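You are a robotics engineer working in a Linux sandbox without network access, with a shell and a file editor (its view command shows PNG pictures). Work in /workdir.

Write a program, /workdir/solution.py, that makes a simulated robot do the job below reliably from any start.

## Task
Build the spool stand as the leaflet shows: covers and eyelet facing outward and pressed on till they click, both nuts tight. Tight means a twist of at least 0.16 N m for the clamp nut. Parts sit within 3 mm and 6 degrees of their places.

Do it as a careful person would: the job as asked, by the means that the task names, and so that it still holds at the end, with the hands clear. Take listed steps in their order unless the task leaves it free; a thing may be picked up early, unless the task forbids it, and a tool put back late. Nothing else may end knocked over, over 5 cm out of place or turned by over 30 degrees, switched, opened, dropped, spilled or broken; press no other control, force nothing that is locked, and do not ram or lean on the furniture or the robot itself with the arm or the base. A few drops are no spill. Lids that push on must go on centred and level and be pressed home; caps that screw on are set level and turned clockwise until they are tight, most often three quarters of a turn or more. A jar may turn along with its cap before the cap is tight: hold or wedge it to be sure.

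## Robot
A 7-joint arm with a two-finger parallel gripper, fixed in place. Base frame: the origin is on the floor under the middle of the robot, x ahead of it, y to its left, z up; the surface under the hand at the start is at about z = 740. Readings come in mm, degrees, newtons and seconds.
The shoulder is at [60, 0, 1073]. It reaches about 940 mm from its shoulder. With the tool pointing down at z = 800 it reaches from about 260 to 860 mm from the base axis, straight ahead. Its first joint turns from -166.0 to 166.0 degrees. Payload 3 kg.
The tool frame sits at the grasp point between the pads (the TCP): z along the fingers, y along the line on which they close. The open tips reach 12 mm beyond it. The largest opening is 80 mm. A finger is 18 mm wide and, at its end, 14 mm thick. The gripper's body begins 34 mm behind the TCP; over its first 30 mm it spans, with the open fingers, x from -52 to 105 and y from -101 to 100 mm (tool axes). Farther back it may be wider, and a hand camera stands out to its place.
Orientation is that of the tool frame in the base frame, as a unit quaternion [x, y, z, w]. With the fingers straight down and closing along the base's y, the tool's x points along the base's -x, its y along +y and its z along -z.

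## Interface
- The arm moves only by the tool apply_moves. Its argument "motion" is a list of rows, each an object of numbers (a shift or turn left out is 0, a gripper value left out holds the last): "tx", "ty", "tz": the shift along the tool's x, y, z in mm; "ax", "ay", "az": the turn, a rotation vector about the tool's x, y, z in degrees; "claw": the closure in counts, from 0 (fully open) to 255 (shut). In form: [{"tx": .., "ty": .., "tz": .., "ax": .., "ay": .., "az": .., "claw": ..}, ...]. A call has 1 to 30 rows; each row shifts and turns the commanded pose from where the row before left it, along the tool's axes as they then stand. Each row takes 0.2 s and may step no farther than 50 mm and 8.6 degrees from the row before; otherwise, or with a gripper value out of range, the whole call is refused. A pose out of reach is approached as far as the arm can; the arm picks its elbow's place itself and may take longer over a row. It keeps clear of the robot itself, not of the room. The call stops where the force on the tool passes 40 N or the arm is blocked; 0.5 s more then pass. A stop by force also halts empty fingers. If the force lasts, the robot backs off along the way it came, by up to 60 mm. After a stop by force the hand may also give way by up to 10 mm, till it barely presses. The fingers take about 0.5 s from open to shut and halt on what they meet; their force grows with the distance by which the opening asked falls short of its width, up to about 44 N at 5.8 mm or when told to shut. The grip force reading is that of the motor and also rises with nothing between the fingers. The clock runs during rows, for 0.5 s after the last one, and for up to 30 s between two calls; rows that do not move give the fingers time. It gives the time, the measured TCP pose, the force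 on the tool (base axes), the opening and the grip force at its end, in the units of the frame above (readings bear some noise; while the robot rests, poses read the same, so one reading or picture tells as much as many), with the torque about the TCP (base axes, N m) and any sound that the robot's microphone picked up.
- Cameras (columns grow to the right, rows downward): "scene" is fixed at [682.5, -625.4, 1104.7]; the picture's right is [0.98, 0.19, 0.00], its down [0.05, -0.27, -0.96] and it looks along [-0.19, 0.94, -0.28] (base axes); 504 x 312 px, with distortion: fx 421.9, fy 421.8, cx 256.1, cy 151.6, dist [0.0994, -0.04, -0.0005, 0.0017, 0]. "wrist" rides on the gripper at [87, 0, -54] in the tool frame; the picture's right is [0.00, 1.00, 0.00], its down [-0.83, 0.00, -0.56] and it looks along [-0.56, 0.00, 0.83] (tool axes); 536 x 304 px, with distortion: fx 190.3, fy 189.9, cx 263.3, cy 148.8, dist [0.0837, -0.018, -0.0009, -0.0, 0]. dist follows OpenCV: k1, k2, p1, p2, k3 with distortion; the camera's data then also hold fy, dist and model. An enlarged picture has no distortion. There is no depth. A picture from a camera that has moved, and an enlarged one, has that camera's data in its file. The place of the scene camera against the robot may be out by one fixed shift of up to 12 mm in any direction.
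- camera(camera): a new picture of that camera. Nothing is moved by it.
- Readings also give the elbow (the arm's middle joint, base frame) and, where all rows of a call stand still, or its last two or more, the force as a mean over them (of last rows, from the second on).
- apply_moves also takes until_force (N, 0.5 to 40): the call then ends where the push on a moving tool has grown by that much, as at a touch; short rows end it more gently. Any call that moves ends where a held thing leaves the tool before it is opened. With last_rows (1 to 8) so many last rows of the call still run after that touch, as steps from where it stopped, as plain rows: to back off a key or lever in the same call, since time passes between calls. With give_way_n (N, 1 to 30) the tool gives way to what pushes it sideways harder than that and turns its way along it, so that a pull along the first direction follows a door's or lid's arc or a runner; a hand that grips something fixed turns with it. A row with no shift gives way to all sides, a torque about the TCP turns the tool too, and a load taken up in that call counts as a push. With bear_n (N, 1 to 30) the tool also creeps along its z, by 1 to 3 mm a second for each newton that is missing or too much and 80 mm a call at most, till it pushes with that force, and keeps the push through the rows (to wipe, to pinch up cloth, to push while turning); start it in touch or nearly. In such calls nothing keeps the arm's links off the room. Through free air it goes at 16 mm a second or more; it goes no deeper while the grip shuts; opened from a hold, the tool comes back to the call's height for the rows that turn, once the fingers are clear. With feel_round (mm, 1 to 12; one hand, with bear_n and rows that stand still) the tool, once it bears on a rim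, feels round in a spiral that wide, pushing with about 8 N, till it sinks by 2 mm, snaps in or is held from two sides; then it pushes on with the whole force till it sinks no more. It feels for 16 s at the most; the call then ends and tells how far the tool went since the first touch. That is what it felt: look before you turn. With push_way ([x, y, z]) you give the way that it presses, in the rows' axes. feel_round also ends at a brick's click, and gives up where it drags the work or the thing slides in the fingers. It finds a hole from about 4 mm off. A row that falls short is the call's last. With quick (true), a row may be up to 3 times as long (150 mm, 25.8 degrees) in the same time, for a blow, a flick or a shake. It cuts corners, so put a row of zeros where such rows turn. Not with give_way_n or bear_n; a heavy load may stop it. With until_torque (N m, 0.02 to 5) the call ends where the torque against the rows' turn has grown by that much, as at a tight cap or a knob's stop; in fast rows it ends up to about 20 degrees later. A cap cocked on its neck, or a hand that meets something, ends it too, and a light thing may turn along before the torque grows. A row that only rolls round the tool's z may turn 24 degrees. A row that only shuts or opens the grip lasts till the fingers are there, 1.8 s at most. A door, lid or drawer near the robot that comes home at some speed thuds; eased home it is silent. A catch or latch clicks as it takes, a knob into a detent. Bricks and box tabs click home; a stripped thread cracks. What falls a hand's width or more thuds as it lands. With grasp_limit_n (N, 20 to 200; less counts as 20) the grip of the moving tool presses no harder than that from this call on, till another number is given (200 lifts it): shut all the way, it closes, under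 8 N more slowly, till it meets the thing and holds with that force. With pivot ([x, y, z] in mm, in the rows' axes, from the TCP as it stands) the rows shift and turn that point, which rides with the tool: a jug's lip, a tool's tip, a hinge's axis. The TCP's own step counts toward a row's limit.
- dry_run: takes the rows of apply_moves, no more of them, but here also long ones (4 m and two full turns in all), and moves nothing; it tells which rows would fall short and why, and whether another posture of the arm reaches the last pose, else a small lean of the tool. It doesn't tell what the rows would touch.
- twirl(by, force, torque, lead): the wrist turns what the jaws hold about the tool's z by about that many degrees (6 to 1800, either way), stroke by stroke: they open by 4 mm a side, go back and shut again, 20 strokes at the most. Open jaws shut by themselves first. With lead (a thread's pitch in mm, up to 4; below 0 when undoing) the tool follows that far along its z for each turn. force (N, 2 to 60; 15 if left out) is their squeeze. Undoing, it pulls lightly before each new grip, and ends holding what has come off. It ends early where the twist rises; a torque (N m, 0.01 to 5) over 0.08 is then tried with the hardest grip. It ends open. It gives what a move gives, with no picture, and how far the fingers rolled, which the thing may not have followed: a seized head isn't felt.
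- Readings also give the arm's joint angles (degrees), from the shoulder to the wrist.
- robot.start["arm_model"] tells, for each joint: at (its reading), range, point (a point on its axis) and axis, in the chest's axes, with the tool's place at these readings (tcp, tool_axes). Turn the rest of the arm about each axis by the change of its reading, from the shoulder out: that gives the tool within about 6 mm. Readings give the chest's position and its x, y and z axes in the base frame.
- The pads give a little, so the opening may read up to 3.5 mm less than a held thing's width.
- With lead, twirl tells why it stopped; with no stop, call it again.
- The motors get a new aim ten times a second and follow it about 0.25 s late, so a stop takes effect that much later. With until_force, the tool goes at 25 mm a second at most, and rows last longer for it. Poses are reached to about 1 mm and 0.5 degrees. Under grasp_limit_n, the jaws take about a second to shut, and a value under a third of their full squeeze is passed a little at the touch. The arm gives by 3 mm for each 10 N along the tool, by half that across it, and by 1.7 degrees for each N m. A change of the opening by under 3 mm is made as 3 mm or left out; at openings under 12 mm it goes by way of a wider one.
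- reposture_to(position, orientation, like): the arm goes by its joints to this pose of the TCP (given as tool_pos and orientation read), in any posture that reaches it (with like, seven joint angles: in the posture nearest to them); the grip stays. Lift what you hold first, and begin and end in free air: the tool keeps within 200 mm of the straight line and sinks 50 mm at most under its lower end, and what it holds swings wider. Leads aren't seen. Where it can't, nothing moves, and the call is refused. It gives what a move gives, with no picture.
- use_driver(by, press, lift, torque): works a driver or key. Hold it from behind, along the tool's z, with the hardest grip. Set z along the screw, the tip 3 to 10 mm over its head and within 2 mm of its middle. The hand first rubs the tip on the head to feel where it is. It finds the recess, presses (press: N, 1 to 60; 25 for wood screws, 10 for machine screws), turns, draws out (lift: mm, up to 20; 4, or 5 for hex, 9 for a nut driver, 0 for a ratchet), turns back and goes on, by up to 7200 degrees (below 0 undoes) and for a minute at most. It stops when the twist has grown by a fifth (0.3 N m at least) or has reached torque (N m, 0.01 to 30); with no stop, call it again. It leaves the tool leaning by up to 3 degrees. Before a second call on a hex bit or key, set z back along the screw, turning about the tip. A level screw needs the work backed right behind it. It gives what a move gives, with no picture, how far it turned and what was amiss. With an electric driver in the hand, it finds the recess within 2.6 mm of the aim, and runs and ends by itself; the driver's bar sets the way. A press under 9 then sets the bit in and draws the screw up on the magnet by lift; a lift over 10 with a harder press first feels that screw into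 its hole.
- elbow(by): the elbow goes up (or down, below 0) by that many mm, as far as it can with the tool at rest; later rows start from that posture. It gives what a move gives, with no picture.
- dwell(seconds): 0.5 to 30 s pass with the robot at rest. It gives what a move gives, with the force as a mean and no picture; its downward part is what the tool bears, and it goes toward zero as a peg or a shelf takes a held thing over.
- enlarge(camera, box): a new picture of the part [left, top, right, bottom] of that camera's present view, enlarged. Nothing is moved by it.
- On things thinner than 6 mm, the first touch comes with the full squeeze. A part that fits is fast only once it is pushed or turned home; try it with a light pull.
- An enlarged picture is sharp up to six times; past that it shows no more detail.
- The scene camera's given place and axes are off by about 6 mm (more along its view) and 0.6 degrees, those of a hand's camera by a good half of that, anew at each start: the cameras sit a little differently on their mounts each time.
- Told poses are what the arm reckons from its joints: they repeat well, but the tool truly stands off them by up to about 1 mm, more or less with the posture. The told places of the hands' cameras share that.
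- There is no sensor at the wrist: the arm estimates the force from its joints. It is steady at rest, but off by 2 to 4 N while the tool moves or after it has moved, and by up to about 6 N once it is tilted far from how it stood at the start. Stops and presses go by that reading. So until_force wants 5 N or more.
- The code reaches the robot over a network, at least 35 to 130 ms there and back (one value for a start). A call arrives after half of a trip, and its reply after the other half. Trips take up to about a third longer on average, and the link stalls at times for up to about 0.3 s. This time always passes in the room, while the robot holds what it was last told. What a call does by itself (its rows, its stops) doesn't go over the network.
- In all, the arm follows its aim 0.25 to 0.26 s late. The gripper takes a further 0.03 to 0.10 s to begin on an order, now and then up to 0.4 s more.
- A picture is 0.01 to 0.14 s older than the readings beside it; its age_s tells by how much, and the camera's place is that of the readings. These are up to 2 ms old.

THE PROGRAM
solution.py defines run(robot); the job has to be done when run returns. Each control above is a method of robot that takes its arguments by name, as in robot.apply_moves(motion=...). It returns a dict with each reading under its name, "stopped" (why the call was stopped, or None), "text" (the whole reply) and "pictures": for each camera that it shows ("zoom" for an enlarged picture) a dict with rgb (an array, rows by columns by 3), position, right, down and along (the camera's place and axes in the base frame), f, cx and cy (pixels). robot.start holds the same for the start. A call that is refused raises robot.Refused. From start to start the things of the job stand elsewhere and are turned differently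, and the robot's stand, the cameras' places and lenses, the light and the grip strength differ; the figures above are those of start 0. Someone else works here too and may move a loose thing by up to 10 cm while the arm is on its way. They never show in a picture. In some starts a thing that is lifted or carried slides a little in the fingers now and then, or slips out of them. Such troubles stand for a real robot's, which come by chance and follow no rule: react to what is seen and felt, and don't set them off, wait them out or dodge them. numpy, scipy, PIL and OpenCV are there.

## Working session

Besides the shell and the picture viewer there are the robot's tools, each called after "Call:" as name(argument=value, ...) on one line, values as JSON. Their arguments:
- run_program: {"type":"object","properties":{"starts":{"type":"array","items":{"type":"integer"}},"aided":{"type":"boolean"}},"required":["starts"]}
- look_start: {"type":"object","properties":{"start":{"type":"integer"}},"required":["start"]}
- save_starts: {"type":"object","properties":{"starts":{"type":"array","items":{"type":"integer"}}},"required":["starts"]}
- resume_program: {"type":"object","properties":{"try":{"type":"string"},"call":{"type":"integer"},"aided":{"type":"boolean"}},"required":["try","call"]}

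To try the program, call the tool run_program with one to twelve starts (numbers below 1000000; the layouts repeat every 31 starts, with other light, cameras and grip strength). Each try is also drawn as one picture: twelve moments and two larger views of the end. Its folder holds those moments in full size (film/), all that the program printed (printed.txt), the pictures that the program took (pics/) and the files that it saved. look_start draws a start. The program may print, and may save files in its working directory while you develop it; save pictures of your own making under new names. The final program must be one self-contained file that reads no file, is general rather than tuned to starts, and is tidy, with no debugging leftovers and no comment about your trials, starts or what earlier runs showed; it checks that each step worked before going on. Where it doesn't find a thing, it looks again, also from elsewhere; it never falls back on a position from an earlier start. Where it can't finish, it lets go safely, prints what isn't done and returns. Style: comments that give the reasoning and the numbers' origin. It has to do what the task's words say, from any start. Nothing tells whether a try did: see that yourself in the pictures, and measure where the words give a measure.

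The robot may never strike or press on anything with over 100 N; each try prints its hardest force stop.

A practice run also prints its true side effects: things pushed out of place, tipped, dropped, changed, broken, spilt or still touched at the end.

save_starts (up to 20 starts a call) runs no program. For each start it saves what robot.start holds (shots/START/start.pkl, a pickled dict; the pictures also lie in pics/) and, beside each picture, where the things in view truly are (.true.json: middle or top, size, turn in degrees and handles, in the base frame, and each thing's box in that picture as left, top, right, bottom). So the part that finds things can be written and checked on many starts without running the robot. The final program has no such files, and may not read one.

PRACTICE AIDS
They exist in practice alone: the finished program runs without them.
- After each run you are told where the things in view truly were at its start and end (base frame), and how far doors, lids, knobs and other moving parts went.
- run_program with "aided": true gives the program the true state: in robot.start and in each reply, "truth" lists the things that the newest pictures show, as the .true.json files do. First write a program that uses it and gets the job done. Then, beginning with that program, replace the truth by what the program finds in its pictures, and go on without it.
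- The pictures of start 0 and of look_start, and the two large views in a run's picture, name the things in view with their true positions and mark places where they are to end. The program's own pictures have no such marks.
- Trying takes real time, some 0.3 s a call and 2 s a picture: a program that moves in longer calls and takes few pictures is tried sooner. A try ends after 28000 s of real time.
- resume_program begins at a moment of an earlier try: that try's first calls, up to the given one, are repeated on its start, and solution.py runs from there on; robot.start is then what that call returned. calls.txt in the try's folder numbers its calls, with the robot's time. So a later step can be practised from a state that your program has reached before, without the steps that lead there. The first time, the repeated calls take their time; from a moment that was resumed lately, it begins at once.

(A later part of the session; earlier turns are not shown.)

Call:
run_program(starts=[1,2,3,4,5,6,7,8,9,10,11,12], aided=true)

```text
start 1: the program ran to its end; ended at 2147 s after 1610 calls; force stops 0; side effects: none; picture: runs/030_start1/film.png
truly, at the start (base frame, mm): spool stand base middle [532.0, 293.0, 767.0], turned 54.0 degrees; roller rail middle [428.0, 590.0, 756.0], turned 61.0 degrees; roller bearing middle [354.0, 367.0, 755.0], turned -45.0 degrees; roller bearing middle [315.0, 406.0, 755.0], turned -45.0 degrees; roller rail middle [801.0, 153.0, 757.0], turned -12.0 degrees; roller bearing middle [613.0, 116.0, 755.0], turned -47.0 degrees; roller bearing middle [651.0, 76.0, 755.0], turned -47.0 degrees; clamp bar middle [630.0, 8.0, 758.0], turned -47.0 degrees; filament guide middle [241.0, 395.0, 753.0], turned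 88.0 degrees; rail cover middle [341.0, 480.0, 760.0], turned -45.0 degrees; clamp nut middle [162.0, 440.0, 754.0], turned 7.0 degrees; rail cover middle [726.0, 98.0, 760.0], turned -47.0 degrees; clamp nut middle [708.0, 3.0, 754.0], turned 103.0 degrees; guide eyelet middle [340.0, 326.0, 756.0], turned 12.0 degrees; stand rail board middle [326.0, 466.0, 748.0], turned -45.0 degrees; teal t-shirt middle [176.0, 709.0, 784.0], its own corners (two of the hem, then the upper outer ends) [[248.0, 648.0, 743.0], [155.0, 703.0, 742.0], [324.0, 743.0, 752.0], [183.0, 618.0, 741.0]], the middle of its top edge [121.0, 810.0, 745.0], 12% lying open
truly, at the end (base frame, mm): spool stand base middle [532.0, 290.0, 767.0], turned 54.0 degrees; roller rail middle [550.0, 315.0, 772.0], turned 144.0 degrees; roller bearing middle [517.0, 340.0, 782.0], turned -34.0 degrees; roller bearing middle [479.0, 289.0, 782.0], turned -38.0 degrees; roller rail middle [513.0, 265.0, 772.0], turned -36.0 degrees; roller bearing middle [585.0, 291.0, 782.0], turned -34.0 degrees; roller bearing middle [546.0, 239.0, 782.0], turned -126.0 degrees; clamp bar middle [532.0, 290.0, 778.0], turned 54.0 degrees; filament guide middle [598.0, 241.0, 777.0], turned 54.0 degrees; rail cover middle [556.0, 322.0, 778.0], turned 144.0 degrees; clamp nut middle [492.0, 235.0, 789.0], turned 22.0 degrees; rail cover middle [508.0, 258.0, 778.0], turned -36.0 degrees; clamp nut middle [572.0, 345.0, 789.0], turned -58.0 degrees; guide eyelet middle [603.0, 238.0, 793.0], turned -126.0 degrees; stand clamp board middle [711.0, 85.0, 748.0], turned -47.0 degrees; spool stand leaflet middle [742.0, 518.0, 873.0], turned -39.0 degrees
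done

start 2: the program ran to its end; ended at 397 s after 265 calls; force stops 0; side effects: stand rail1 is still touched; picture: runs/030_start2/film.png
truly, at the start (base frame, mm): spool stand base middle [548.0, 478.0, 767.0], turned -39.0 degrees; roller rail middle [424.0, 712.0, 757.0], turned 129.0 degrees; roller bearing middle [394.0, 544.0, 755.0], turned -46.0 degrees; roller bearing middle [356.0, 584.0, 755.0], turned -46.0 degrees; roller rail middle [846.0, 352.0, 757.0], turned -71.0 degrees; roller bearing middle [644.0, 330.0, 755.0], turned -58.0 degrees; roller bearing middle [673.0, 283.0, 755.0], turned -58.0 degrees; clamp bar middle [639.0, 221.0, 758.0], turned -58.0 degrees; filament guide middle [264.0, 575.0, 753.0], turned 161.0 degrees; rail cover middle [383.0, 657.0, 760.0], turned -46.0 degrees; clamp nut middle [374.0, 783.0, 754.0], turned -118.0 degrees; rail cover middle [752.0, 291.0, 760.0], turned -58.0 degrees; clamp nut middle [797.0, 185.0, 754.0], turned -140.0 degrees; guide eyelet middle [328.0, 606.0, 756.0], turned 39.0 degrees; stand clamp board middle [734.0, 280.0, 748.0], turned -58.0 degrees; stand rail board middle [368.0, 643.0, 748.0], turned -46.0 degrees
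truly, at the end (base frame, mm): spool stand base middle [548.0, 478.0, 767.0], turned -39.0 degrees; roller rail middle [220.0, 628.0, 772.0], turned 178.0 degrees; roller bearing middle [394.0, 544.0, 755.0], turned -46.0 degrees; roller bearing middle [356.0, 584.0, 755.0], turned -46.0 degrees; roller rail middle [718.0, 392.0, 806.0], turned -148.0 degrees; roller bearing middle [644.0, 330.0, 755.0], turned -58.0 degrees; roller bearing middle [673.0, 283.0, 755.0], turned -58.0 degrees; clamp bar middle [639.0, 221.0, 758.0], turned -58.0 degrees; filament guide middle [264.0, 575.0, 753.0], turned 161.0 degrees; rail cover middle [383.0, 657.0, 760.0], turned -46.0 degrees; clamp nut middle [374.0, 783.0, 754.0], turned -118.0 degrees; rail cover middle [752.0, 291.0, 760.0], turned -58.0 degrees; clamp nut middle [797.0, 185.0, 754.0], turned -140.0 degrees; guide eyelet middle [328.0, 606.0, 756.0], turned 39.0 degrees; stand clamp board middle [734.0, 280.0, 748.0], turned -58.0 degrees; spool stand leaflet middle [759.0, 715.0, 873.0], turned -44.0 degrees
failed Setback('no place to set the rail down') 0

start 3: the program ran to its end; ended at 1846 s after 1341 calls; force stops 0; side effects: none; picture: runs/030_start3/film.png
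truly, at the start (base frame, mm): spool stand base middle [539.0, 340.0, 767.0], turned 131.0 degrees; roller rail middle [471.0, 696.0, 749.0], turned -126.0 degrees; roller bearing middle [374.0, 449.0, 755.0], turned -35.0 degrees; roller bearing middle [329.0, 481.0, 755.0], turned -35.0 degrees; roller rail middle [837.0, 242.0, 754.0], turned 75.0 degrees; roller bearing middle [597.0, 155.0, 755.0], turned -45.0 degrees; roller bearing middle [636.0, 116.0, 755.0], turned -45.0 degrees; clamp bar middle [616.0, 47.0, 758.0], turned -45.0 degrees; filament guide middle [277.0, 425.0, 753.0], turned -80.0 degrees; rail cover middle [342.0, 559.0, 760.0], turned -35.0 degrees; clamp nut middle [309.0, 523.0, 754.0], turned -77.0 degrees; rail cover middle [710.0, 140.0, 760.0], turned -45.0 degrees; clamp nut middle [736.0, 46.0, 754.0], turned -7.0 degrees; guide eyelet middle [409.0, 504.0, 756.0], turned 100.0 degrees; stand clamp board middle [696.0, 126.0, 748.0], turned -45.0 degrees
truly, at the end (base frame, mm): spool stand base middle [539.0, 340.0, 767.0], turned 131.0 degrees; roller rail middle [560.0, 316.0, 772.0], turned 41.0 degrees; roller bearing middle [486.0, 336.0, 782.0], turned -139.0 degrees; roller bearing middle [529.0, 288.0, 782.0], turned -137.0 degrees; roller rail middle [518.0, 363.0, 772.0], turned -139.0 degrees; roller bearing middle [549.0, 392.0, 782.0], turned -48.0 degrees; roller bearing middle [592.0, 344.0, 782.0], turned -137.0 degrees; clamp bar middle [539.0, 340.0, 778.0], turned 131.0 degrees; filament guide middle [601.0, 394.0, 777.0], turned 132.0 degrees; rail cover middle [512.0, 370.0, 778.0], turned -139.0 degrees; clamp nut middle [494.0, 391.0, 789.0], turned -160.0 degrees; rail cover middle [565.0, 310.0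, 778.0], turned 41.0 degrees; clamp nut middle [584.0, 289.0, 789.0], turned 138.0 degrees; guide eyelet middle [605.0, 398.0, 793.0], turned -48.0 degrees; spool stand leaflet middle [741.0, 559.0, 873.0], turned -49.0 degrees; stand clamp board middle [696.0, 126.0, 748.0], turned -45.0 degrees
done

start 4: the program ran to its end; ended at 146 s after 91 calls; force stops 0; side effects: none; picture: runs/030_start4/film.png
truly, at the start (base frame, mm): spool stand base middle [562.0, 380.0, 767.0], turned -36.0 degrees; roller rail middle [447.0, 661.0, 757.0], turned 117.0 degrees; roller bearing middle [396.0, 464.0, 755.0], turned -48.0 degrees; roller bearing middle [359.0, 504.0, 755.0], turned -48.0 degrees; roller rail middle [897.0, 301.0, 756.0], turned -101.0 degrees; roller bearing middle [692.0, 215.0, 755.0], turned -47.0 degrees; roller bearing middle [729.0, 175.0, 755.0], turned -47.0 degrees; clamp bar middle [708.0, 107.0, 758.0], turned -47.0 degrees; filament guide middle [229.0, 514.0, 753.0], turned 122.0 degrees; rail cover middle [387.0, 578.0, 760.0], turned -48.0 degrees; clamp nut middle [303.0, 535.0, 754.0], turned -142.0 degrees; rail cover middle [804.0, 198.0, 760.0], turned -47.0 degrees; clamp nut middle [737.0, 127.0, 754.0], turned -147.0 degrees; guide eyelet middle [456.0, 516.0, 756.0], turned 2.0 degrees; stand rail board middle [372.0, 564.0, 748.0], turned -48.0 degrees
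truly, at the end (base frame, mm): spool stand base middle [562.0, 380.0, 767.0], turned -36.0 degrees; roller rail middle [292.0, 617.0, 757.0], turned -138.0 degrees; roller bearing middle [396.0, 464.0, 755.0], turned -48.0 degrees; roller bearing middle [359.0, 504.0, 755.0], turned -48.0 degrees; roller rail middle [897.0, 301.0, 756.0], turned -101.0 degrees; roller bearing middle [692.0, 215.0, 755.0], turned -47.0 degrees; roller bearing middle [729.0, 175.0, 755.0], turned -47.0 degrees; clamp bar middle [708.0, 107.0, 758.0], turned -47.0 degrees; filament guide middle [229.0, 514.0, 753.0], turned 122.0 degrees; rail cover middle [387.0, 578.0, 760.0], turned -48.0 degrees; clamp nut middle [303.0, 535.0, 754.0], turned -142.0 degrees; rail cover middle [804.0, 198.0, 760.0], turned -47.0 degrees; clamp nut middle [737.0, 127.0, 754.0], turned -147.0 degrees; guide eyelet middle [456.0, 516.0, 756.0], turned 2.0 degrees; stand rail board middle [372.0, 564.0, 748.0], turned -48.0 degrees; teal t-shirt middle [211.0, 815.0, 784.0], its own corners (two of the hem, then the upper outer ends) [[284.0, 754.0, 743.0], [190.0, 809.0, 742.0], [360.0, 849.0, 752.0], [218.0, 724.0, 741.0]], the middle of its top edge [156.0, 916.0, 745.0], 12% lying open
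failed Setback('no way to take the rail') 0

start 5: the program ran to its end; ended at 364 s after 289 calls; force stops 1, the hardest at 40 N; side effects: none; picture: runs/030_start5/film.png
truly, at the start (base frame, mm): spool stand base middle [569.0, 380.0, 767.0], turned -43.0 degrees; roller rail middle [477.0, 725.0, 754.0], turned -89.0 degrees; roller bearing middle [373.0, 483.0, 755.0], turned -53.0 degrees; roller bearing middle [340.0, 526.0, 755.0], turned -53.0 degrees; roller rail middle [850.0, 269.0, 757.0], turned 161.0 degrees; roller bearing middle [659.0, 241.0, 755.0], turned -48.0 degrees; roller bearing middle [696.0, 201.0, 755.0], turned -48.0 degrees; clamp bar middle [674.0, 133.0, 758.0], turned -48.0 degrees; filament guide middle [252.0, 481.0, 753.0], turned -147.0 degrees; rail cover middle [374.0, 597.0, 760.0], turned -53.0 degrees; clamp nut middle [426.0, 524.0, 754.0], turned -156.0 degrees; rail cover middle [771.0, 222.0, 760.0], turned -48.0 degrees; clamp nut middle [814.0, 111.0, 754.0], turned 120.0 degrees; guide eyelet middle [313.0, 486.0, 756.0], turned 24.0 degrees
truly, at the end (base frame, mm): spool stand base middle [568.0, 381.0, 767.0], turned -42.0 degrees; roller rail middle [508.0, 737.0, 749.0], turned -98.0 degrees; roller bearing middle [373.0, 483.0, 755.0], turned -53.0 degrees; roller bearing middle [340.0, 527.0, 755.0], turned -53.0 degrees; roller rail middle [443.0, 739.0, 755.0], turned 92.0 degrees; roller bearing middle [659.0, 241.0, 755.0], turned -48.0 degrees; roller bearing middle [696.0, 201.0, 755.0], turned -48.0 degrees; clamp bar middle [674.0, 133.0, 758.0], turned -48.0 degrees; filament guide middle [252.0, 481.0, 753.0], turned -147.0 degrees; rail cover middle [374.0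, 597.0, 760.0], turned -53.0 degrees; clamp nut middle [426.0, 524.0, 754.0], turned -156.0 degrees; rail cover middle [771.0, 222.0, 760.0], turned -48.0 degrees; clamp nut middle [814.0, 111.0, 754.0], turned 120.0 degrees; guide eyelet middle [313.0, 486.0, 756.0], turned 24.0 degrees; stand rail board middle [358.0, 585.0, 748.0], turned -53.0 degrees; teal t-shirt middle [211.0, 815.0, 784.0], its own corners (two of the hem, then the upper outer ends) [[284.0, 754.0, 743.0], [190.0, 809.0, 742.0], [360.0, 849.0, 752.0], [218.0, 724.0, 741.0]], the middle of its top edge [156.0, 916.0, 745.0], 12% lying open
failed Setback('no way to take the rail') 0

start 6: the program ran to its end; ended at 1896 s after 1337 calls; force stops 0; side effects: none; picture: runs/030_start6/film.png
truly, at the start (base frame, mm): spool stand base middle [633.0, 393.0, 767.0], turned -131.0 degrees; roller rail middle [495.0, 629.0, 757.0], turned -44.0 degrees; roller bearing middle [458.0, 461.0, 755.0], turned -44.0 degrees; roller bearing middle [419.0, 499.0, 755.0], turned -44.0 degrees; roller rail middle [894.0, 263.0, 757.0], turned -48.0 degrees; roller bearing middle [725.0, 230.0, 755.0], turned -48.0 degrees; roller bearing middle [762.0, 189.0, 755.0], turned -48.0 degrees; clamp bar middle [740.0, 122.0, 758.0], turned -48.0 degrees; filament guide middle [342.0, 520.0, 753.0], turned -7.0 degrees; rail cover middle [442.0, 574.0, 760.0], turned -44.0 degrees; clamp nut middle [505.0, 508.0, 754.0], turned -92.0 degrees; rail cover middle [837.0, 211.0, 760.0], turned -48.0 degrees; clamp nut middle [833.0, 48.0, 754.0], turned -117.0 degrees; guide eyelet middle [399.0, 540.0, 756.0], turned 25.0 degrees; stand rail board middle [428.0, 559.0, 748.0], turned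 -44.0 degrees
truly, at the end (base frame, mm): spool stand base middle [633.0, 394.0, 767.0], turned -131.0 degrees; roller rail middle [612.0, 370.0, 772.0], turned -41.0 degrees; roller bearing middle [580.0, 397.0, 782.0], turned -43.0 degrees; roller bearing middle [623.0, 446.0, 782.0], turned 48.0 degrees; roller rail middle [654.0, 417.0, 772.0], turned 139.0 degrees; roller bearing middle [643.0, 342.0, 782.0], turned -131.0 degrees; roller bearing middle [686.0, 391.0, 782.0], turned -40.0 degrees; clamp bar middle [632.0, 394.0, 778.0], turned -131.0 degrees; filament guide middle [571.0, 448.0, 777.0], turned -131.0 degrees; rail cover middle [607.0, 364.0, 778.0], turned -41.0 degrees; clamp nut middle [588.0, 343.0, 789.0], turned 32.0 degrees; rail cover middle [659.0, 424.0, 778.0], turned 139.0 degrees; clamp nut middle [678.0, 445.0, 789.0], turned -136.0 degrees; guide eyelet middle [567.0, 452.0, 793.0], turned 49.0 degrees; stand rail board middle [428.0, 559.0, 748.0], turned -44.0 degrees; spool stand leaflet middle [836.0, 601.0, 873.0], turned -39.0 degrees
done

start 7: the program ran to its end; ended at 415 s after 307 calls; force stops 0; side effects: stand bearing2 is still touched; picture: runs/030_start7/film.png
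truly, at the start (base frame, mm): spool stand base middle [503.0, 353.0, 767.0], turned -38.0 degrees; roller rail middle [411.0, 671.0, 757.0], turned -45.0 degrees; roller bearing middle [372.0, 449.0, 755.0], turned -44.0 degrees; roller bearing middle [333.0, 487.0, 755.0], turned -44.0 degrees; roller rail middle [808.0, 282.0, 755.0], turned 48.0 degrees; roller bearing middle [596.0, 157.0, 755.0], turned -36.0 degrees; roller bearing middle [640.0, 124.0, 755.0], turned -36.0 degrees; clamp bar middle [632.0, 54.0, 758.0], turned -36.0 degrees; filament guide middle [221.0, 470.0, 753.0], turned 54.0 degrees; rail cover middle [357.0, 562.0, 760.0], turned -44.0 degrees; clamp nut middle [286.0, 533.0, 754.0], turned -44.0 degrees; rail cover middle [710.0, 161.0, 760.0], turned -36.0 degrees; clamp nut middle [642.0, 226.0, 754.0], turned 133.0 degrees; guide eyelet middle [322.0, 439.0, 756.0], turned 48.0 degrees; stand clamp board middle [698.0, 144.0, 748.0], turned -36.0 degrees
truly, at the end (base frame, mm): spool stand base middle [503.0, 353.0, 767.0], turned -38.0 degrees; roller rail middle [479.0, 372.0, 772.0], turned -128.0 degrees; roller bearing middle [717.0, -29.0, 759.0], turned 10.0 degrees; roller bearing middle [333.0, 487.0, 755.0], turned -44.0 degrees; roller rail middle [528.0, 334.0, 772.0], turned 52.0 degrees; roller bearing middle [437.0, 509.0, 785.0], turned 90.0 degrees; roller bearing middle [641.0, 124.0, 755.0], turned -36.0 degrees; clamp bar middle [633.0, 53.0, 758.0], turned -36.0 degrees; filament guide middle [221.0, 470.0, 753.0], turned 54.0 degrees; rail cover middle [357.0, 562.0, 760.0], turned -44.0 degrees; clamp nut middle [286.0, 533.0, 754.0], turned -44.0 degrees; rail cover middle [711.0, 160.0, 760.0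], turned -36.0 degrees; clamp nut middle [643.0, 225.0, 754.0], turned 133.0 degrees; guide eyelet middle [322.0, 439.0, 756.0], turned 48.0 degrees; stand rail board middle [343.0, 548.0, 748.0], turned -44.0 degrees; spool stand leaflet middle [668.0, 636.0, 873.0], turned -45.0 degrees
failed Setback('no place to set the bearing down') 2

start 8: the program ran to its end; ended at 976 s after 730 calls; force stops 0; side effects: none; picture: runs/030_start8/film.png
truly, at the start (base frame, mm): spool stand base middle [475.0, 293.0, 767.0], turned 127.0 degrees; roller rail middle [392.0, 644.0, 754.0], turned 85.0 degrees; roller bearing middle [306.0, 401.0, 755.0], turned -49.0 degrees; roller bearing middle [270.0, 442.0, 755.0], turned -49.0 degrees; roller rail middle [727.0, 184.0, 757.0], turned -43.0 degrees; roller bearing middle [560.0, 137.0, 755.0], turned -43.0 degrees; roller bearing middle [601.0, 100.0, 755.0], turned -43.0 degrees; clamp bar middle [584.0, 31.0, 758.0], turned -43.0 degrees; filament guide middle [199.0, 442.0, 753.0], turned 178.0 degrees; rail cover middle [301.0, 515.0, 760.0], turned -49.0 degrees; clamp nut middle [245.0, 476.0, 754.0], turned 175.0 degrees; rail cover middle [674.0, 127.0, 760.0], turned -43.0 degrees; clamp nut middle [722.0, 23.0, 754.0], turned -120.0 degrees; guide eyelet middle [219.0, 375.0, 756.0], turned 5.0 degrees; stand rail board middle [285.0, 502.0, 748.0], turned -49.0 degrees; teal t-shirt middle [141.0, 744.0, 784.0], its own corners (two of the hem, then the upper outer ends) [[213.0, 683.0, 743.0], [120.0, 738.0, 742.0], [289.0, 778.0, 752.0], [147.0, 653.0, 741.0]], the middle of its top edge [85.0, 845.0, 745.0], 12% lying open
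truly, at the end (base frame, mm): spool stand base middle [474.0, 293.0, 767.0], turned 126.0 degrees; roller rail middle [493.0, 268.0, 772.0], turned 36.0 degrees; roller bearing middle [406.0, 309.0, 758.0], turned 152.0 degrees; roller bearing middle [459.0, 243.0, 781.0], turned -54.0 degrees; roller rail middle [455.0, 319.0, 772.0], turned -144.0 degrees; roller bearing middle [482.0, 358.0, 758.0], turned 150.0 degrees; roller bearing middle [527.0, 293.0, 781.0], turned -144.0 degrees; clamp bar middle [584.0, 31.0, 758.0], turned -43.0 degrees; filament guide middle [199.0, 442.0, 753.0], turned 178.0 degrees; rail cover middle [439.0, 345.0, 752.0], turned 34.0 degrees; rail cover middle [674.0, 128.0, 760.0], turned -43.0 degrees; clamp nut middle [722.0, 23.0, 754.0], turned -120.0 degrees; guide eyelet middle [219.0, 375.0, 756.0], turned 5.0 degrees; stand rail board middle [285.0, 502.0, 748.0], turned -49.0 degrees; stand clamp board middle [660.0, 113.0, 748.0], turned -43.0 degrees; spool stand leaflet middle [713.0, 550.0, 873.0], turned -51.0 degrees
failed Setback("stopped in row 2: the force on the tool changed by as much as was asked; the commanded pose now lies on the row's line, as far along as the tool got") 3

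start 9: the program ran to its end; ended at 211 s after 137 calls; force stops 0; side effects: none; picture: runs/030_start9/film.png
truly, at the start (base frame, mm): spool stand base middle [615.0, 302.0, 767.0], turned -30.0 degrees; roller rail middle [475.0, 545.0, 757.0], turned -42.0 degrees; roller bearing middle [443.0, 375.0, 755.0], turned -42.0 degrees; roller bearing middle [402.0, 412.0, 755.0], turned -42.0 degrees; roller rail middle [907.0, 165.0, 757.0], turned -61.0 degrees; roller bearing middle [712.0, 149.0, 755.0], turned -52.0 degrees; roller bearing middle [745.0, 105.0, 755.0], turned -52.0 degrees; clamp bar middle [718.0, 40.0, 758.0], turned -52.0 degrees; filament guide middle [491.0, 427.0, 753.0], turned -23.0 degrees; rail cover middle [423.0, 488.0, 760.0], turned -42.0 degrees; clamp nut middle [362.0, 439.0, 754.0], turned -21.0 degrees; rail cover middle [822.0, 121.0, 760.0], turned -52.0 degrees; clamp nut middle [888.0, 23.0, 754.0], turned 69.0 degrees; guide eyelet middle [366.0, 371.0, 756.0], turned -28.0 degrees; stand rail board middle [409.0, 473.0, 748.0], turned -42.0 degrees
truly, at the end (base frame, mm): spool stand base middle [615.0, 302.0, 767.0], turned -30.0 degrees; roller rail middle [359.0, 552.0, 772.0], turned 78.0 degrees; roller bearing middle [443.0, 375.0, 755.0], turned -42.0 degrees; roller bearing middle [402.0, 412.0, 755.0], turned -42.0 degrees; roller rail middle [907.0, 165.0, 757.0], turned -61.0 degrees; roller bearing middle [712.0, 149.0, 755.0], turned -52.0 degrees; roller bearing middle [745.0, 105.0, 755.0], turned -52.0 degrees; clamp bar middle [718.0, 40.0, 758.0], turned -52.0 degrees; filament guide middle [491.0, 427.0, 753.0], turned -23.0 degrees; rail cover middle [423.0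, 488.0, 760.0], turned -42.0 degrees; clamp nut middle [362.0, 439.0, 754.0], turned -21.0 degrees; rail cover middle [822.0, 121.0, 760.0], turned -52.0 degrees; clamp nut middle [888.0, 23.0, 754.0], turned 69.0 degrees; guide eyelet middle [366.0, 371.0, 756.0], turned -28.0 degrees; stand rail board middle [409.0, 473.0, 748.0], turned -42.0 degrees; teal t-shirt middle [282.0, 744.0, 784.0], its own corners (two of the hem, then the upper outer ends) [[354.0, 683.0, 743.0], [261.0, 738.0, 742.0], [430.0, 778.0, 752.0], [289.0, 653.0, 741.0]], the middle of its top edge [227.0, 845.0, 745.0], 12% lying open
failed Setback('no way to take the rail') 0

start 10: the program ran to its end; ended at 245 s after 162 calls; force stops 0; side effects: none; picture: runs/030_start10/film.png
truly, at the start (base frame, mm): spool stand base middle [574.0, 336.0, 767.0], turned -129.0 degrees; roller rail middle [400.0, 534.0, 757.0], turned -45.0 degrees; roller bearing middle [359.0, 366.0, 755.0], turned -45.0 degrees; roller bearing middle [320.0, 405.0, 755.0], turned -45.0 degrees; roller rail middle [782.0, 145.0, 757.0], turned -43.0 degrees; roller bearing middle [616.0, 99.0, 755.0], turned -43.0 degrees; roller bearing middle [656.0, 61.0, 755.0], turned -43.0 degrees; clamp bar middle [639.0, -8.0, 758.0], turned -43.0 degrees; filament guide middle [247.0, 391.0, 753.0], turned 45.0 degrees; rail cover middle [345.0, 480.0, 760.0], turned -45.0 degrees; clamp nut middle [274.0, 451.0, 754.0], turned -45.0 degrees; rail cover middle [730.0, 89.0, 760.0], turned -43.0 degrees; clamp nut middle [740.0, 14.0, 754.0], turned 172.0 degrees; guide eyelet middle [243.0, 348.0, 756.0], turned 43.0 degrees; stand rail board middle [331.0, 465.0, 748.0], turned -45.0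 degrees; teal t-shirt middle [176.0, 709.0, 784.0], its own corners (two of the hem, then the upper outer ends) [[248.0, 648.0, 743.0], [155.0, 703.0, 742.0], [324.0, 743.0, 752.0], [183.0, 618.0, 741.0]], the middle of its top edge [121.0, 810.0, 745.0], 12% lying open
truly, at the end (base frame, mm): spool stand base middle [574.0, 336.0, 767.0], turned -129.0 degrees; roller rail middle [554.0, 311.0, 772.0], turned -39.0 degrees; roller bearing middle [359.0, 366.0, 755.0], turned -45.0 degrees; roller bearing middle [320.0, 405.0, 755.0], turned -45.0 degrees; roller rail middle [782.0, 145.0, 757.0], turned -43.0 degrees; roller bearing middle [616.0, 99.0, 755.0], turned -43.0 degrees; roller bearing middle [656.0, 61.0, 755.0], turned -43.0 degrees; clamp bar middle [639.0, -8.0, 758.0], turned -43.0 degrees; filament guide middle [247.0, 391.0, 753.0], turned 45.0 degrees; rail cover middle [345.0, 480.0, 760.0], turned -45.0 degrees; clamp nut middle [274.0, 451.0, 754.0], turned -45.0 degrees; rail cover middle [730.0, 89.0, 760.0], turned -43.0 degrees; clamp nut middle [740.0, 14.0, 754.0], turned 172.0 degrees; guide eyelet middle [243.0, 348.0, 756.0], turned 43.0 degrees; spool stand leaflet middle [729.0, 533.0, 873.0], turned -47.0 degrees; stand rail board middle [331.0, 465.0, 748.0], turned -45.0 degrees
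failed Setback('no way to take the rail') 1

start 11: the program ran to its end; ended at 2774 s after 2101 calls; force stops 0; side effects: none; picture: runs/030_start11/film.png
truly, at the start (base frame, mm): spool stand base middle [549.0, 438.0, 767.0], turned -37.0 degrees; roller rail middle [393.0, 715.0, 757.0], turned 174.0 degrees; roller bearing middle [320.0, 503.0, 755.0], turned -52.0 degrees; roller bearing middle [287.0, 546.0, 755.0], turned -52.0 degrees; roller rail middle [764.0, 285.0, 757.0], turned -41.0 degrees; roller bearing middle [600.0, 232.0, 755.0], turned -41.0 degrees; roller bearing middle [642.0, 196.0, 755.0], turned -41.0 degrees; clamp bar middle [628.0, 126.0, 758.0], turned -41.0 degrees; filament guide middle [252.0, 498.0, 753.0], turned 76.0 degrees; rail cover middle [320.0, 617.0, 760.0], turned -52.0 degrees; clamp nut middle [375.0, 519.0, 754.0], turned -143.0 degrees; rail cover middle [714.0, 227.0, 760.0], turned -41.0 degrees; clamp nut middle [755.0, 144.0, 754.0], turned 164.0 degrees; guide eyelet middle [276.0, 592.0, 756.0], turned -56.0 degrees; stand clamp board middle [701.0, 212.0, 748.0], turned -41.0 degrees
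truly, at the end (base frame, mm): spool stand base middle [551.0, 436.0, 767.0], turned -39.0 degrees; roller rail middle [527.0, 456.0, 772.0], turned -129.0 degrees; roller bearing middle [552.0, 489.0, 782.0], turned -131.0 degrees; roller bearing middle [549.0, 383.0, 782.0], turned -39.0 degrees; roller rail middle [575.0, 416.0, 772.0], turned 51.0 degrees; roller bearing middle [500.0, 423.0, 782.0], turned -127.0 degrees; roller bearing middle [602.0, 448.0, 782.0], turned 49.0 degrees; clamp bar middle [551.0, 436.0, 778.0], turned -39.0 degrees; filament guide middle [499.0, 372.0, 777.0], turned -39.0 degrees; rail cover middle [520.0, 461.0, 778.0], turned -129.0 degrees; clamp nut middle [603.0, 393.0, 789.0], turned -135.0 degrees; rail cover middle [582.0, 410.0, 778.0], turned 51.0 degrees; clamp nut middle [498.0, 479.0, 789.0], turned 176.0 degrees; guide eyelet middle [495.0, 368.0, 793.0], turned -39.0 degrees; stand clamp board middle [701.0, 212.0, 748.0], turned -41.0 degrees; stand rail board middle [304.0, 605.0, 748.0], turned -52.0 degrees
done

start 12: the program ran to its end; ended at 1722 s after 1161 calls; force stops 0; side effects: none; picture: runs/030_start12/film.png
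truly, at the start (base frame, mm): spool stand base middle [573.0, 331.0, 767.0], turned -41.0 degrees; roller rail middle [463.0, 638.0, 749.0], turned -54.0 degrees; roller bearing middle [372.0, 387.0, 755.0], turned -51.0 degrees; roller bearing middle [338.0, 430.0, 755.0], turned -51.0 degrees; roller rail middle [810.0, 185.0, 757.0], turned -39.0 degrees; roller bearing middle [648.0, 126.0, 755.0], turned -39.0 degrees; roller bearing middle [691.0, 92.0, 755.0], turned -39.0 degrees; clamp bar middle [680.0, 22.0, 758.0], turned -39.0 degrees; filament guide middle [278.0, 378.0, 753.0], turned 124.0 degrees; rail cover middle [371.0, 501.0, 760.0], turned -51.0 degrees; clamp nut middle [287.0, 467.0, 754.0], turned 50.0 degrees; rail cover middle [762.0, 125.0, 760.0], turned -39.0 degrees; clamp nut middle [806.0, 47.0, 754.0], turned -41.0 degrees; guide eyelet middle [428.0, 428.0, 756.0], turned 52.0 degrees; stand rail board middle [355.0, 489.0, 748.0], turned -51.0 degrees
truly, at the end (base frame, mm): spool stand base middle [574.0, 331.0, 767.0], turned -41.0 degrees; roller rail middle [550.0, 351.0, 772.0], turned -131.0 degrees; roller bearing middle [521.0, 320.0, 782.0], turned 51.0 degrees; roller rail middle [597.0, 310.0, 772.0], turned 49.0 degrees; roller bearing middle [577.0, 384.0, 782.0], turned 49.0 degrees; clamp bar middle [573.0, 330.0, 778.0], turned -41.0 degrees; filament guide middle [278.0, 378.0, 753.0], turned 124.0 degrees; rail cover middle [543.0, 357.0, 778.0], turned -131.0 degrees; clamp nut middle [522.0, 375.0, 789.0], turned 152.0 degrees; rail cover middle [604.0, 304.0, 778.0], turned 49.0 degrees; clamp nut middle [625.0, 286.0, 789.0], turned -138.0 degrees; guide eyelet middle [428.0, 428.0, 756.0], turned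 52.0 degrees; stand rail board middle [355.0, 489.0, 748.0], turned -51.0 degrees; spool stand leaflet middle [770.0, 553.0, 873.0], turned -44.0 degrees; stand clamp board middle [750.0, 108.0, 748.0], turned -38.0 degrees
failed Setback('no way to take the guide') 11
```

```bash
cd /workdir/runs; for k in 2 4 9 10; do echo "=== $k"; cut -c1-230 030_start$k/log.txt | grep -v ' seed ' | head -70 | awk '!seen[$0]++' | head -48; done
```

```text
=== 2
8 #6 board [360 645 740] 0.83
8 #6 board [726 284 740] 0.76
8 #6 base 28.43907499261945 [540 480 740] 0.55
8 #6 leaflet [687 653 740] 0.85
30 #16 mount [0.36 -0.33 -0.89] [-0.37 -0.36 -0.19] base [543.2 480.9 740] -38.9 [(0.29) (0.65) (0.29) (0.11) (0.12)]
30 #16 leaflet [693 657 740] 0.85
67 #46 STEP 0 rail 191
67 #46 plan rail 10.7 w 48.4 tcp [32.8 39 11.4] z [0 -0.45 -0.89] cam -0.45 to ([226 643 748] [0 1 0])
79 #49 locate rail 5 0.35 [1.4 4.3 -0.7] [421.3 714.3 759.2] [0 0 1]
79 #50 locate rail 22 0.43 [-5.1 1.7 -2.7] [414.7 711.7 757.2] [0.01 0.05 1]
84 #58 plan rail 12.7 w 60 tcp [0 14.5 20] z [0 -0.59 -0.81] cam -0.59 to ([225 633 748] [0 1 0])
92 #60 locate rail 5 0.85 [0.5 3.5 -2.4] [420.7 714.4 754.1] [0 0 1]
98 #66 grip -1.1 28.1 [-0.96 0.68 -1.59] [0.2 -0.2 0.2] [-0.9 0.5 5.9] [72.3 64.1 -14.2 75.9 -29 10 57.8]
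109 #71 inspect 0.58 0.58 0.6 [([-0.3 0.4 -0.3] [0 0.6 -0.2]) ([-1.2 0 0.4] [0.1 0.6 0])]
118 #78 put [0.5 0.82 3.65] [0.5 -0.4 0.1] [92.8 55.8 -4.4 84.4 -51.5 69.4 -41.4]
123 #81 plan rail 0.2 w 13.3 tcp [0 27.5 6.6] z [0 -1 0] cam -0.0 to None
129 #84 locate rail 5 0.89 [2.7 2.3 -0.8] [219.6 638.3 770.9] [0 1 0]
134 #90 grip -0.4 28.4 [0.08 -0.34 0.57] [-0.2 -0.1 -0.1] [-2 1.1 -0.2] [50.5 48.6 27.6 98.7 -32.3 41.1 -158.9]
143 #94 inspect 0.28 0.29 29.9 [([-0.3 0 -0.2] [-0.1 -0.7 -0.3]) ([-1 0.1 7.4] [-0.1 49.1 -0.1])]
143 #94 SETBACK can't make out the rail in the hand
143 #94 STEP 0 rail 291
195 #133 plan rail 19.2 w 60 tcp [0 4.5 20] z [0 0.26 -0.97] cam 0.26 to ([472 646 748] [0 0 1])
203 #135 locate rail 5 0.36 [5.1 -2.7 -1.1] [847.4 353.9 756] [0 0 1]
203 #136 locate rail 22 0.74 [6.7 -7.2 -1.4] [849 349.4 755.7] [0 0 1]
203 #136 plan rail 22.8 w 60 tcp [0 3 20] z [0 0.5 -0.87] cam 0.5 to ([708 412 748] [0 0 1])
208 #138 locate rail 5 0.9 [0.1 0.1 0.4] [849.1 349.5 756.1] [0 0 1]
214 #144 grip -0.8 28.2 [0.35 -0.25 0.73] [0.1 0 0.3] [0.6 1.1 -1.4] [18 70.8 8.2 61.4 -24 19.3 -159.7]
220 #148 inspect 0.39 0.46 0.4 [([-0.6 0.4 0] [0.2 1 -0.5]) ([-1.3 0.6 0.5] [0.4 3.4 -0.3])]
229 #155 put [-0.39 0.2 0.05] [0 0.2 -0.1] [47.3 70.6 -17.2 54.4 -14 61.6 -73.4]
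235 #158 plan rail 15.0 w 23.7 tcp [19.5 12 21.5] z [0 0 -1] cam 0.0 to ([472 646 748] [0 0 1])
241 #161 locate rail 5 0.78 [-4.7 4.9 -1.1] [715.5 396.3 755.4] [0 0 1]
241 #161 plan rail 14.9 w 23.7 tcp [19.5 12 21.5] z [0 0 -1] cam -0.0 to ([472 646 748] [0 0 1])
245 #163 locate rail 5 0.72 [0 -0.1 0.1] [715.6 396.2 755.6] [0 0 1]
251 #169 grip -23.7 21.7 [-0.7 -0.15 -4.63] [0 -0.2 0.2] [-0.9 0 8.3] [44.3 60.5 -17.5 71.1 19.6 50.9 -8.6]
253 #170 SETBACK the fingers missed the rail
255 #172 STEP 0 rail 402
255 #172 plan rail 0.0 w 13.3 tcp [0 27.5 6.6] z [0 -1 0] cam -0.0 to None
261 #175 locate rail 5 0.82 [6.1 -4 -0.5] [221.4 623.5 770.4] [0 1 0]
261 #175 plan rail 0.0 w 13.3 tcp [0 27.5 6.6] z [0 -1 0] cam -0.0 to None
264 #177 locate rail 5 0.8 [0 0.1 0.3] [221.3 623.5 770.7] [0 1 0]
270 #182 SETBACK stopped in row 3: the force on the tool changed by as much as was asked; the commanded pose now lies on the row's line as far along as the tool got
272 #184 STEP 0 rail 417
272 #184 plan rail 15.0 w 23.7 tcp [-18.5 12 21] z [-0.26 0 -0.97] cam -0.26 to ([472 646 748] [0 0 1])
280 #187 locate rail 5 0.75 [2.3 -0.4 -0.8] [717.8 395.8 754.8] [0 0 1]
286 #193 grip -0.8 28.7 [0.35 0.37 -0.22] [0.3 -0.4 -0.2] [0.9 -0.6 -1] [42.9 61.9 -14.3 73.7 22 31.3 -13.3]
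291 #197 inspect 0.28 0.38 25.9 [([0.3 0 -0.1] [0.1 -0.4 -0.2]) ([-2.6 -0.1 -14.5] [0.2 22.3 -0.1])]
291 #197 SETBACK can't make out the rail in the hand
291 #197 STEP 0 rail 434
=== 4
9 #6 board [379 561 740] 0.69
9 #6 board [789 178 740] 0.61
9 #6 base 16.299227495039954 [565 374 740] 0.48
9 #6 leaflet [681 577 740] 0.97
30 #16 mount [2.13 0.05 -6.03] [-0.11 -0.08 -0.31] base [563.4 378.9 740] -36.7 [(0.68) (0.61) (0.31) (0.41) (0.38)]
30 #16 leaflet [682 584 740] 0.91
78 #55 STEP 0 rail 227
78 #55 plan rail 16.2 w 60 tcp [0 7.5 20.5] z [0 -0.26 -0.97] cam -0.26 to ([274 637 748] [0 0 1])
87 #57 locate rail 5 0.85 [-0.1 -1.4 2.8] [449 660.7 757.4] [0 0 1]
93 #63 grip -1.0 36.6 [-0.28 -0.73 0.23] [0.2 -0.1 0] [-0.8 -0.2 -0.2] [57.2 60.5 3.3 72.9 -19.1 35.2 45.9]
99 #67 inspect 0.74 0.85 0.2 [([0.7 -0.7 -0.5] [-0.2 0.4 0.6]) ([0.9 -0.7 -0.6] [-0.3 0.8 0.5])]
110 #75 put [0.42 0.55 0.66] [0.1 0 0.2] [32.9 54.6 37.8 101.5 -31.3 29.8 -49.6]
114 #78 plan rail 12.4 w 60 tcp [0 15.5 19] z [0 -0.81 -0.59] cam 0.81 to ([517 568 748] [0 1 0])
123 #81 locate rail 5 0.83 [1.4 -3 -0.9] [291.7 617 755.6] [0 0 1]
126 #83 SETBACK stopped in row 1: the force on the tool changed by as much as was asked; the commanded pose now lies on the row's line as far along as the tool got
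127 #85 STEP 0 rail 284
127 #85 SETBACK no way to take the rail
130 #86 STEP 0 rail 288
130 #86 SETBACK no way to take the rail
133 #87 STEP 0 rail 292
133 #87 SETBACK no way to take the rail
136 #88 STEP 0 rail 296
136 #88 SETBACK no way to take the rail
140 #89 STEP 0 rail 300
140 #89 SETBACK no way to take the rail
143 #90 STEP 0 rail 304
143 #90 SETBACK no way to take the rail
146 #91 STEP 0 rail 308
146 #91 SETBACK no way to take the rail
146 #91 uild self.fill(seat) ~~~~~~~~~^^^^^^ File "solution.py" line 1830 in fill self.insert(seat) ~~~~~~~~~~~^^^^^^ File "solution.py" line 1910 in insert part = self.fetch(kind goals) File "solution.py" line 1747 in fetch cost 
=== 9
9 #6 board [409 466 740] 0.82
9 #6 board [804 105 740] 0.72
9 #6 base 12.230258020950897 [612 298 740] 0.53
9 #6 leaflet [748 488 740] 0.67
30 #16 mount [1.09 1.92 2.65] [-0.22 0.29 0.09] base [615.5 301.4 740] -30.0 [(0.58) (0.6) (0.57) (0.47) (0.5)]
30 #16 leaflet [752 492 740] 0.94
71 #47 STEP 0 rail 206
71 #47 plan rail 14.0 w 23.7 tcp [18.5 12 21] z [0.26 0 -0.97] cam 0.26 to ([287 493 748] [0 0 1])
82 #50 locate rail 5 0.66 [0 -0.1 0.4] [475.3 545.2 757] [0 0 1]
89 #56 grip -1.0 36.9 [0.57 -0.06 0.36] [0.3 -0.2 0] [0.2 0.6 -0.7] [40.7 48.8 14.9 93 -37.3 46.2 -59.3]
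94 #60 inspect 0.63 0.64 0.3 [([0.3 -0.5 -0.1] [0.2 0.2 -0.3]) ([0.7 -0.6 -0.6] [0.5 -0.1 -0.1])]
104 #67 put [0.13 0.07 0.93] [-0.1 0.3 -0.1] [48.3 34.4 15.5 118.7 -17.6 43.9 -0.9]
109 #70 plan rail 10.7 w 60 tcp [0 15.5 19] z [0 -0.81 -0.59] cam 0.81 to ([809 30 748] [0 1 0])
116 #73 locate rail 5 0.86 [0.3 0.2 0.5] [310.7 488.4 757] [0 0.03 1]
123 #79 grip -1.3 36.9 [0.71 -0.29 -0.39] [-0.1 -0.2 0.1] [-0.7 -0.2 5.7] [31.9 46.4 20.5 106.1 34.1 62.4 36.9]
130 #83 inspect 0.73 0.77 0.3 [([0.6 -0.2 0.7] [0 1 0]) ([0.8 -0.2 0.7] [0.1 2.5 0])]
138 #89 put [-0.05 -0.42 1.1] [0 -0.1 0.2] [-23.1 57.2 26.3 90.8 33.5 20.7 -94.5]
143 #92 plan rail 0.1 w 13.3 tcp [0 27.5 6.6] z [0 -1 0] cam 0.0 to None
148 #95 locate rail 5 0.84 [-0.7 0.1 0.8] [802.8 23.4 772.6] [0 1 0]
155 #101 grip -0.5 36.9 [1.04 -0.47 0.94] [0 0.1 0.2] [-1.2 0.4 -0.4] [14.6 59.7 -17.9 72.4 20 51 30]
157 #103 SETBACK the rail has slipped
157 #103 STEP 0 rail 299
192 #131 SETBACK no way to take the rail
196 #132 STEP 0 rail 341
196 #132 SETBACK no way to take the rail
199 #133 STEP 0 rail 345
199 #133 SETBACK no way to take the rail
202 #134 STEP 0 rail 349
202 #134 SETBACK no way to take the rail
205 #135 STEP 0 rail 355
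205 #135 SETBACK no way to take the rail
208 #136 STEP 0 rail 359
208 #136 SETBACK no way to take the rail
211 #137 STEP 0 rail 367
211 #137 SETBACK no way to take the rail
211 #137 uild self.fill(seat) ~~~~~~~~~^^^^^^ File "solution.py" line 1830 in fill self.insert(seat) ~~~~~~~~~~~^^^^^^ File "solution.py" line 1910 in insert part = self.fetch(kind goals) File "solution.py" line 1747 in fetch cost
=== 10
11 #6 board [330 461 740] 0.62
11 #6 board [713 72 740] 0.72
11 #6 base 10.228582982729609 [571 332 740] 0.6
11 #6 leaflet [659 467 740] 0.93
31 #16 mount [-1.51 0.97 -2.78] [-0.19 0.41 0.01] base [573.1 336.5 740] -128.6 [(0.78) (0.79) (0.78) (0.78) (0.75)]
31 #16 leaflet [661 472 740] 0.88
79 #62 STEP 0 rail 177
79 #62 plan rail 11.2 w 60 tcp [0 14.5 20] z [0 -0.59 -0.81] cam -0.59 to ([221 464 748] [0 1 0])
91 #64 locate rail 5 0.84 [0.5 -0.9 0.6] [400 534.8 756.8] [0 0 1]
98 #70 grip -1.4 39.2 [0.03 0.49 -0.44] [0.1 -0.1 0.4] [-1.2 1.1 3.1] [38.9 64.8 26.6 65.6 -15.7 89.7 -160.7]
101 #72 ! stopped in row 2: the held thing left the tool; the commanded pose is now the measured one [-2.0 1.7 0.4]
101 #72 SETBACK stopped in row 2: the held thing left the tool; the commanded pose is now the measured one
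101 #73 STEP 0 rail 229
108 #81 plan rail 10.1 w 60 tcp [0 15 19.5] z [0 -0.63 -0.78] cam -0.59 to ([208 464 748] [0 1 0])
118 #83 locate rail 5 0.85 [0.4 -0.2 0.1] [395.8 530.4 756.7] [0 0 1]
124 #89 grip -1.4 39.2 [-0.37 0.09 -0.67] [-0.5 0.2 -0.3] [-3.6 0.1 4.3] [38.6 66.3 27.2 63.6 -14.7 92.6 -159.2]
130 #93 inspect 0.7 0.9 0.3 [([-0.8 0.2 -0.3] [0.1 0.5 0.1]) ([-1 0.2 -0.5] [0.2 -0.1 0.1])]
140 #100 put [-0.04 0.23 0.95] [0 -0.3 0.1] [73.6 36 15.1 123.5 -69.4 65.3 -21.6]
144 #103 plan rail 2.5 w 13.3 tcp [0 27.5 6.6] z [0 -1 0] cam 0.0 to None
150 #106 locate rail 5 0.82 [-0.2 -0.2 0.8] [199.7 466.5 772.6] [0 1 0]
156 #112 grip -0.5 39.3 [0.01 -0.7 -0.06] [-0.4 -0.3 0.1] [-2.5 0.2 -0.7] [51.7 26.3 17.5 137.5 -23.4 18.5 14.6]
161 #116 inspect 0.73 0.75 0.1 [([-0.2 0.5 0] [0.1 0 0]) ([-0.8 0.5 0.4] [0.1 -0.2 0])]
161 #117 base 0.76 [0.11 -0.05 0.21] [-0.01 0.03 0.04] 740.21
170 #126 before [0.26 0.02 -14.73] [0.14 -0.15 -0.12] [6.9 36.4 24.5 116.8 -26.9 32.3 -91]
176 #131 wiggle 14.1 3.2
180 #132 wiggle 13.4 4.2
184 #133 wiggle 13.6 3.9
189 #135 wiggle 11.4 2.9
193 #136 wiggle 11.8 3.6
208 #146 left 0.73 6.6
219 #153 base 0.8 [0.14 0.46 0.08] [0.06 -0.12 -0.03] 740.29
219 #154 confirm rail 0.48 [0 0 0.7] [-0.4 0 -0.1]
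220 #155 STEP 1 rail 347
220 #155 SETBACK no way to take the rail
224 #156 STEP 1 rail 352
224 #156 SETBACK no way to take the rail
227 #157 STEP 1 rail 357
227 #157 SETBACK no way to take the rail
231 #158 STEP 1 rail 365
231 #158 SETBACK no way to take the rail
234 #159 STEP 1 rail 372
234 #159 SETBACK no way to take the rail
238 #160 STEP 1 rail 383
238 #160 SETBACK no way to take the rail
242 #161 STEP 1 rail 389
242 #161 SETBACK no way to take the rail
244 #162 STEP 1 rail 393
244 #162 SETBACK no way to take the rail
```

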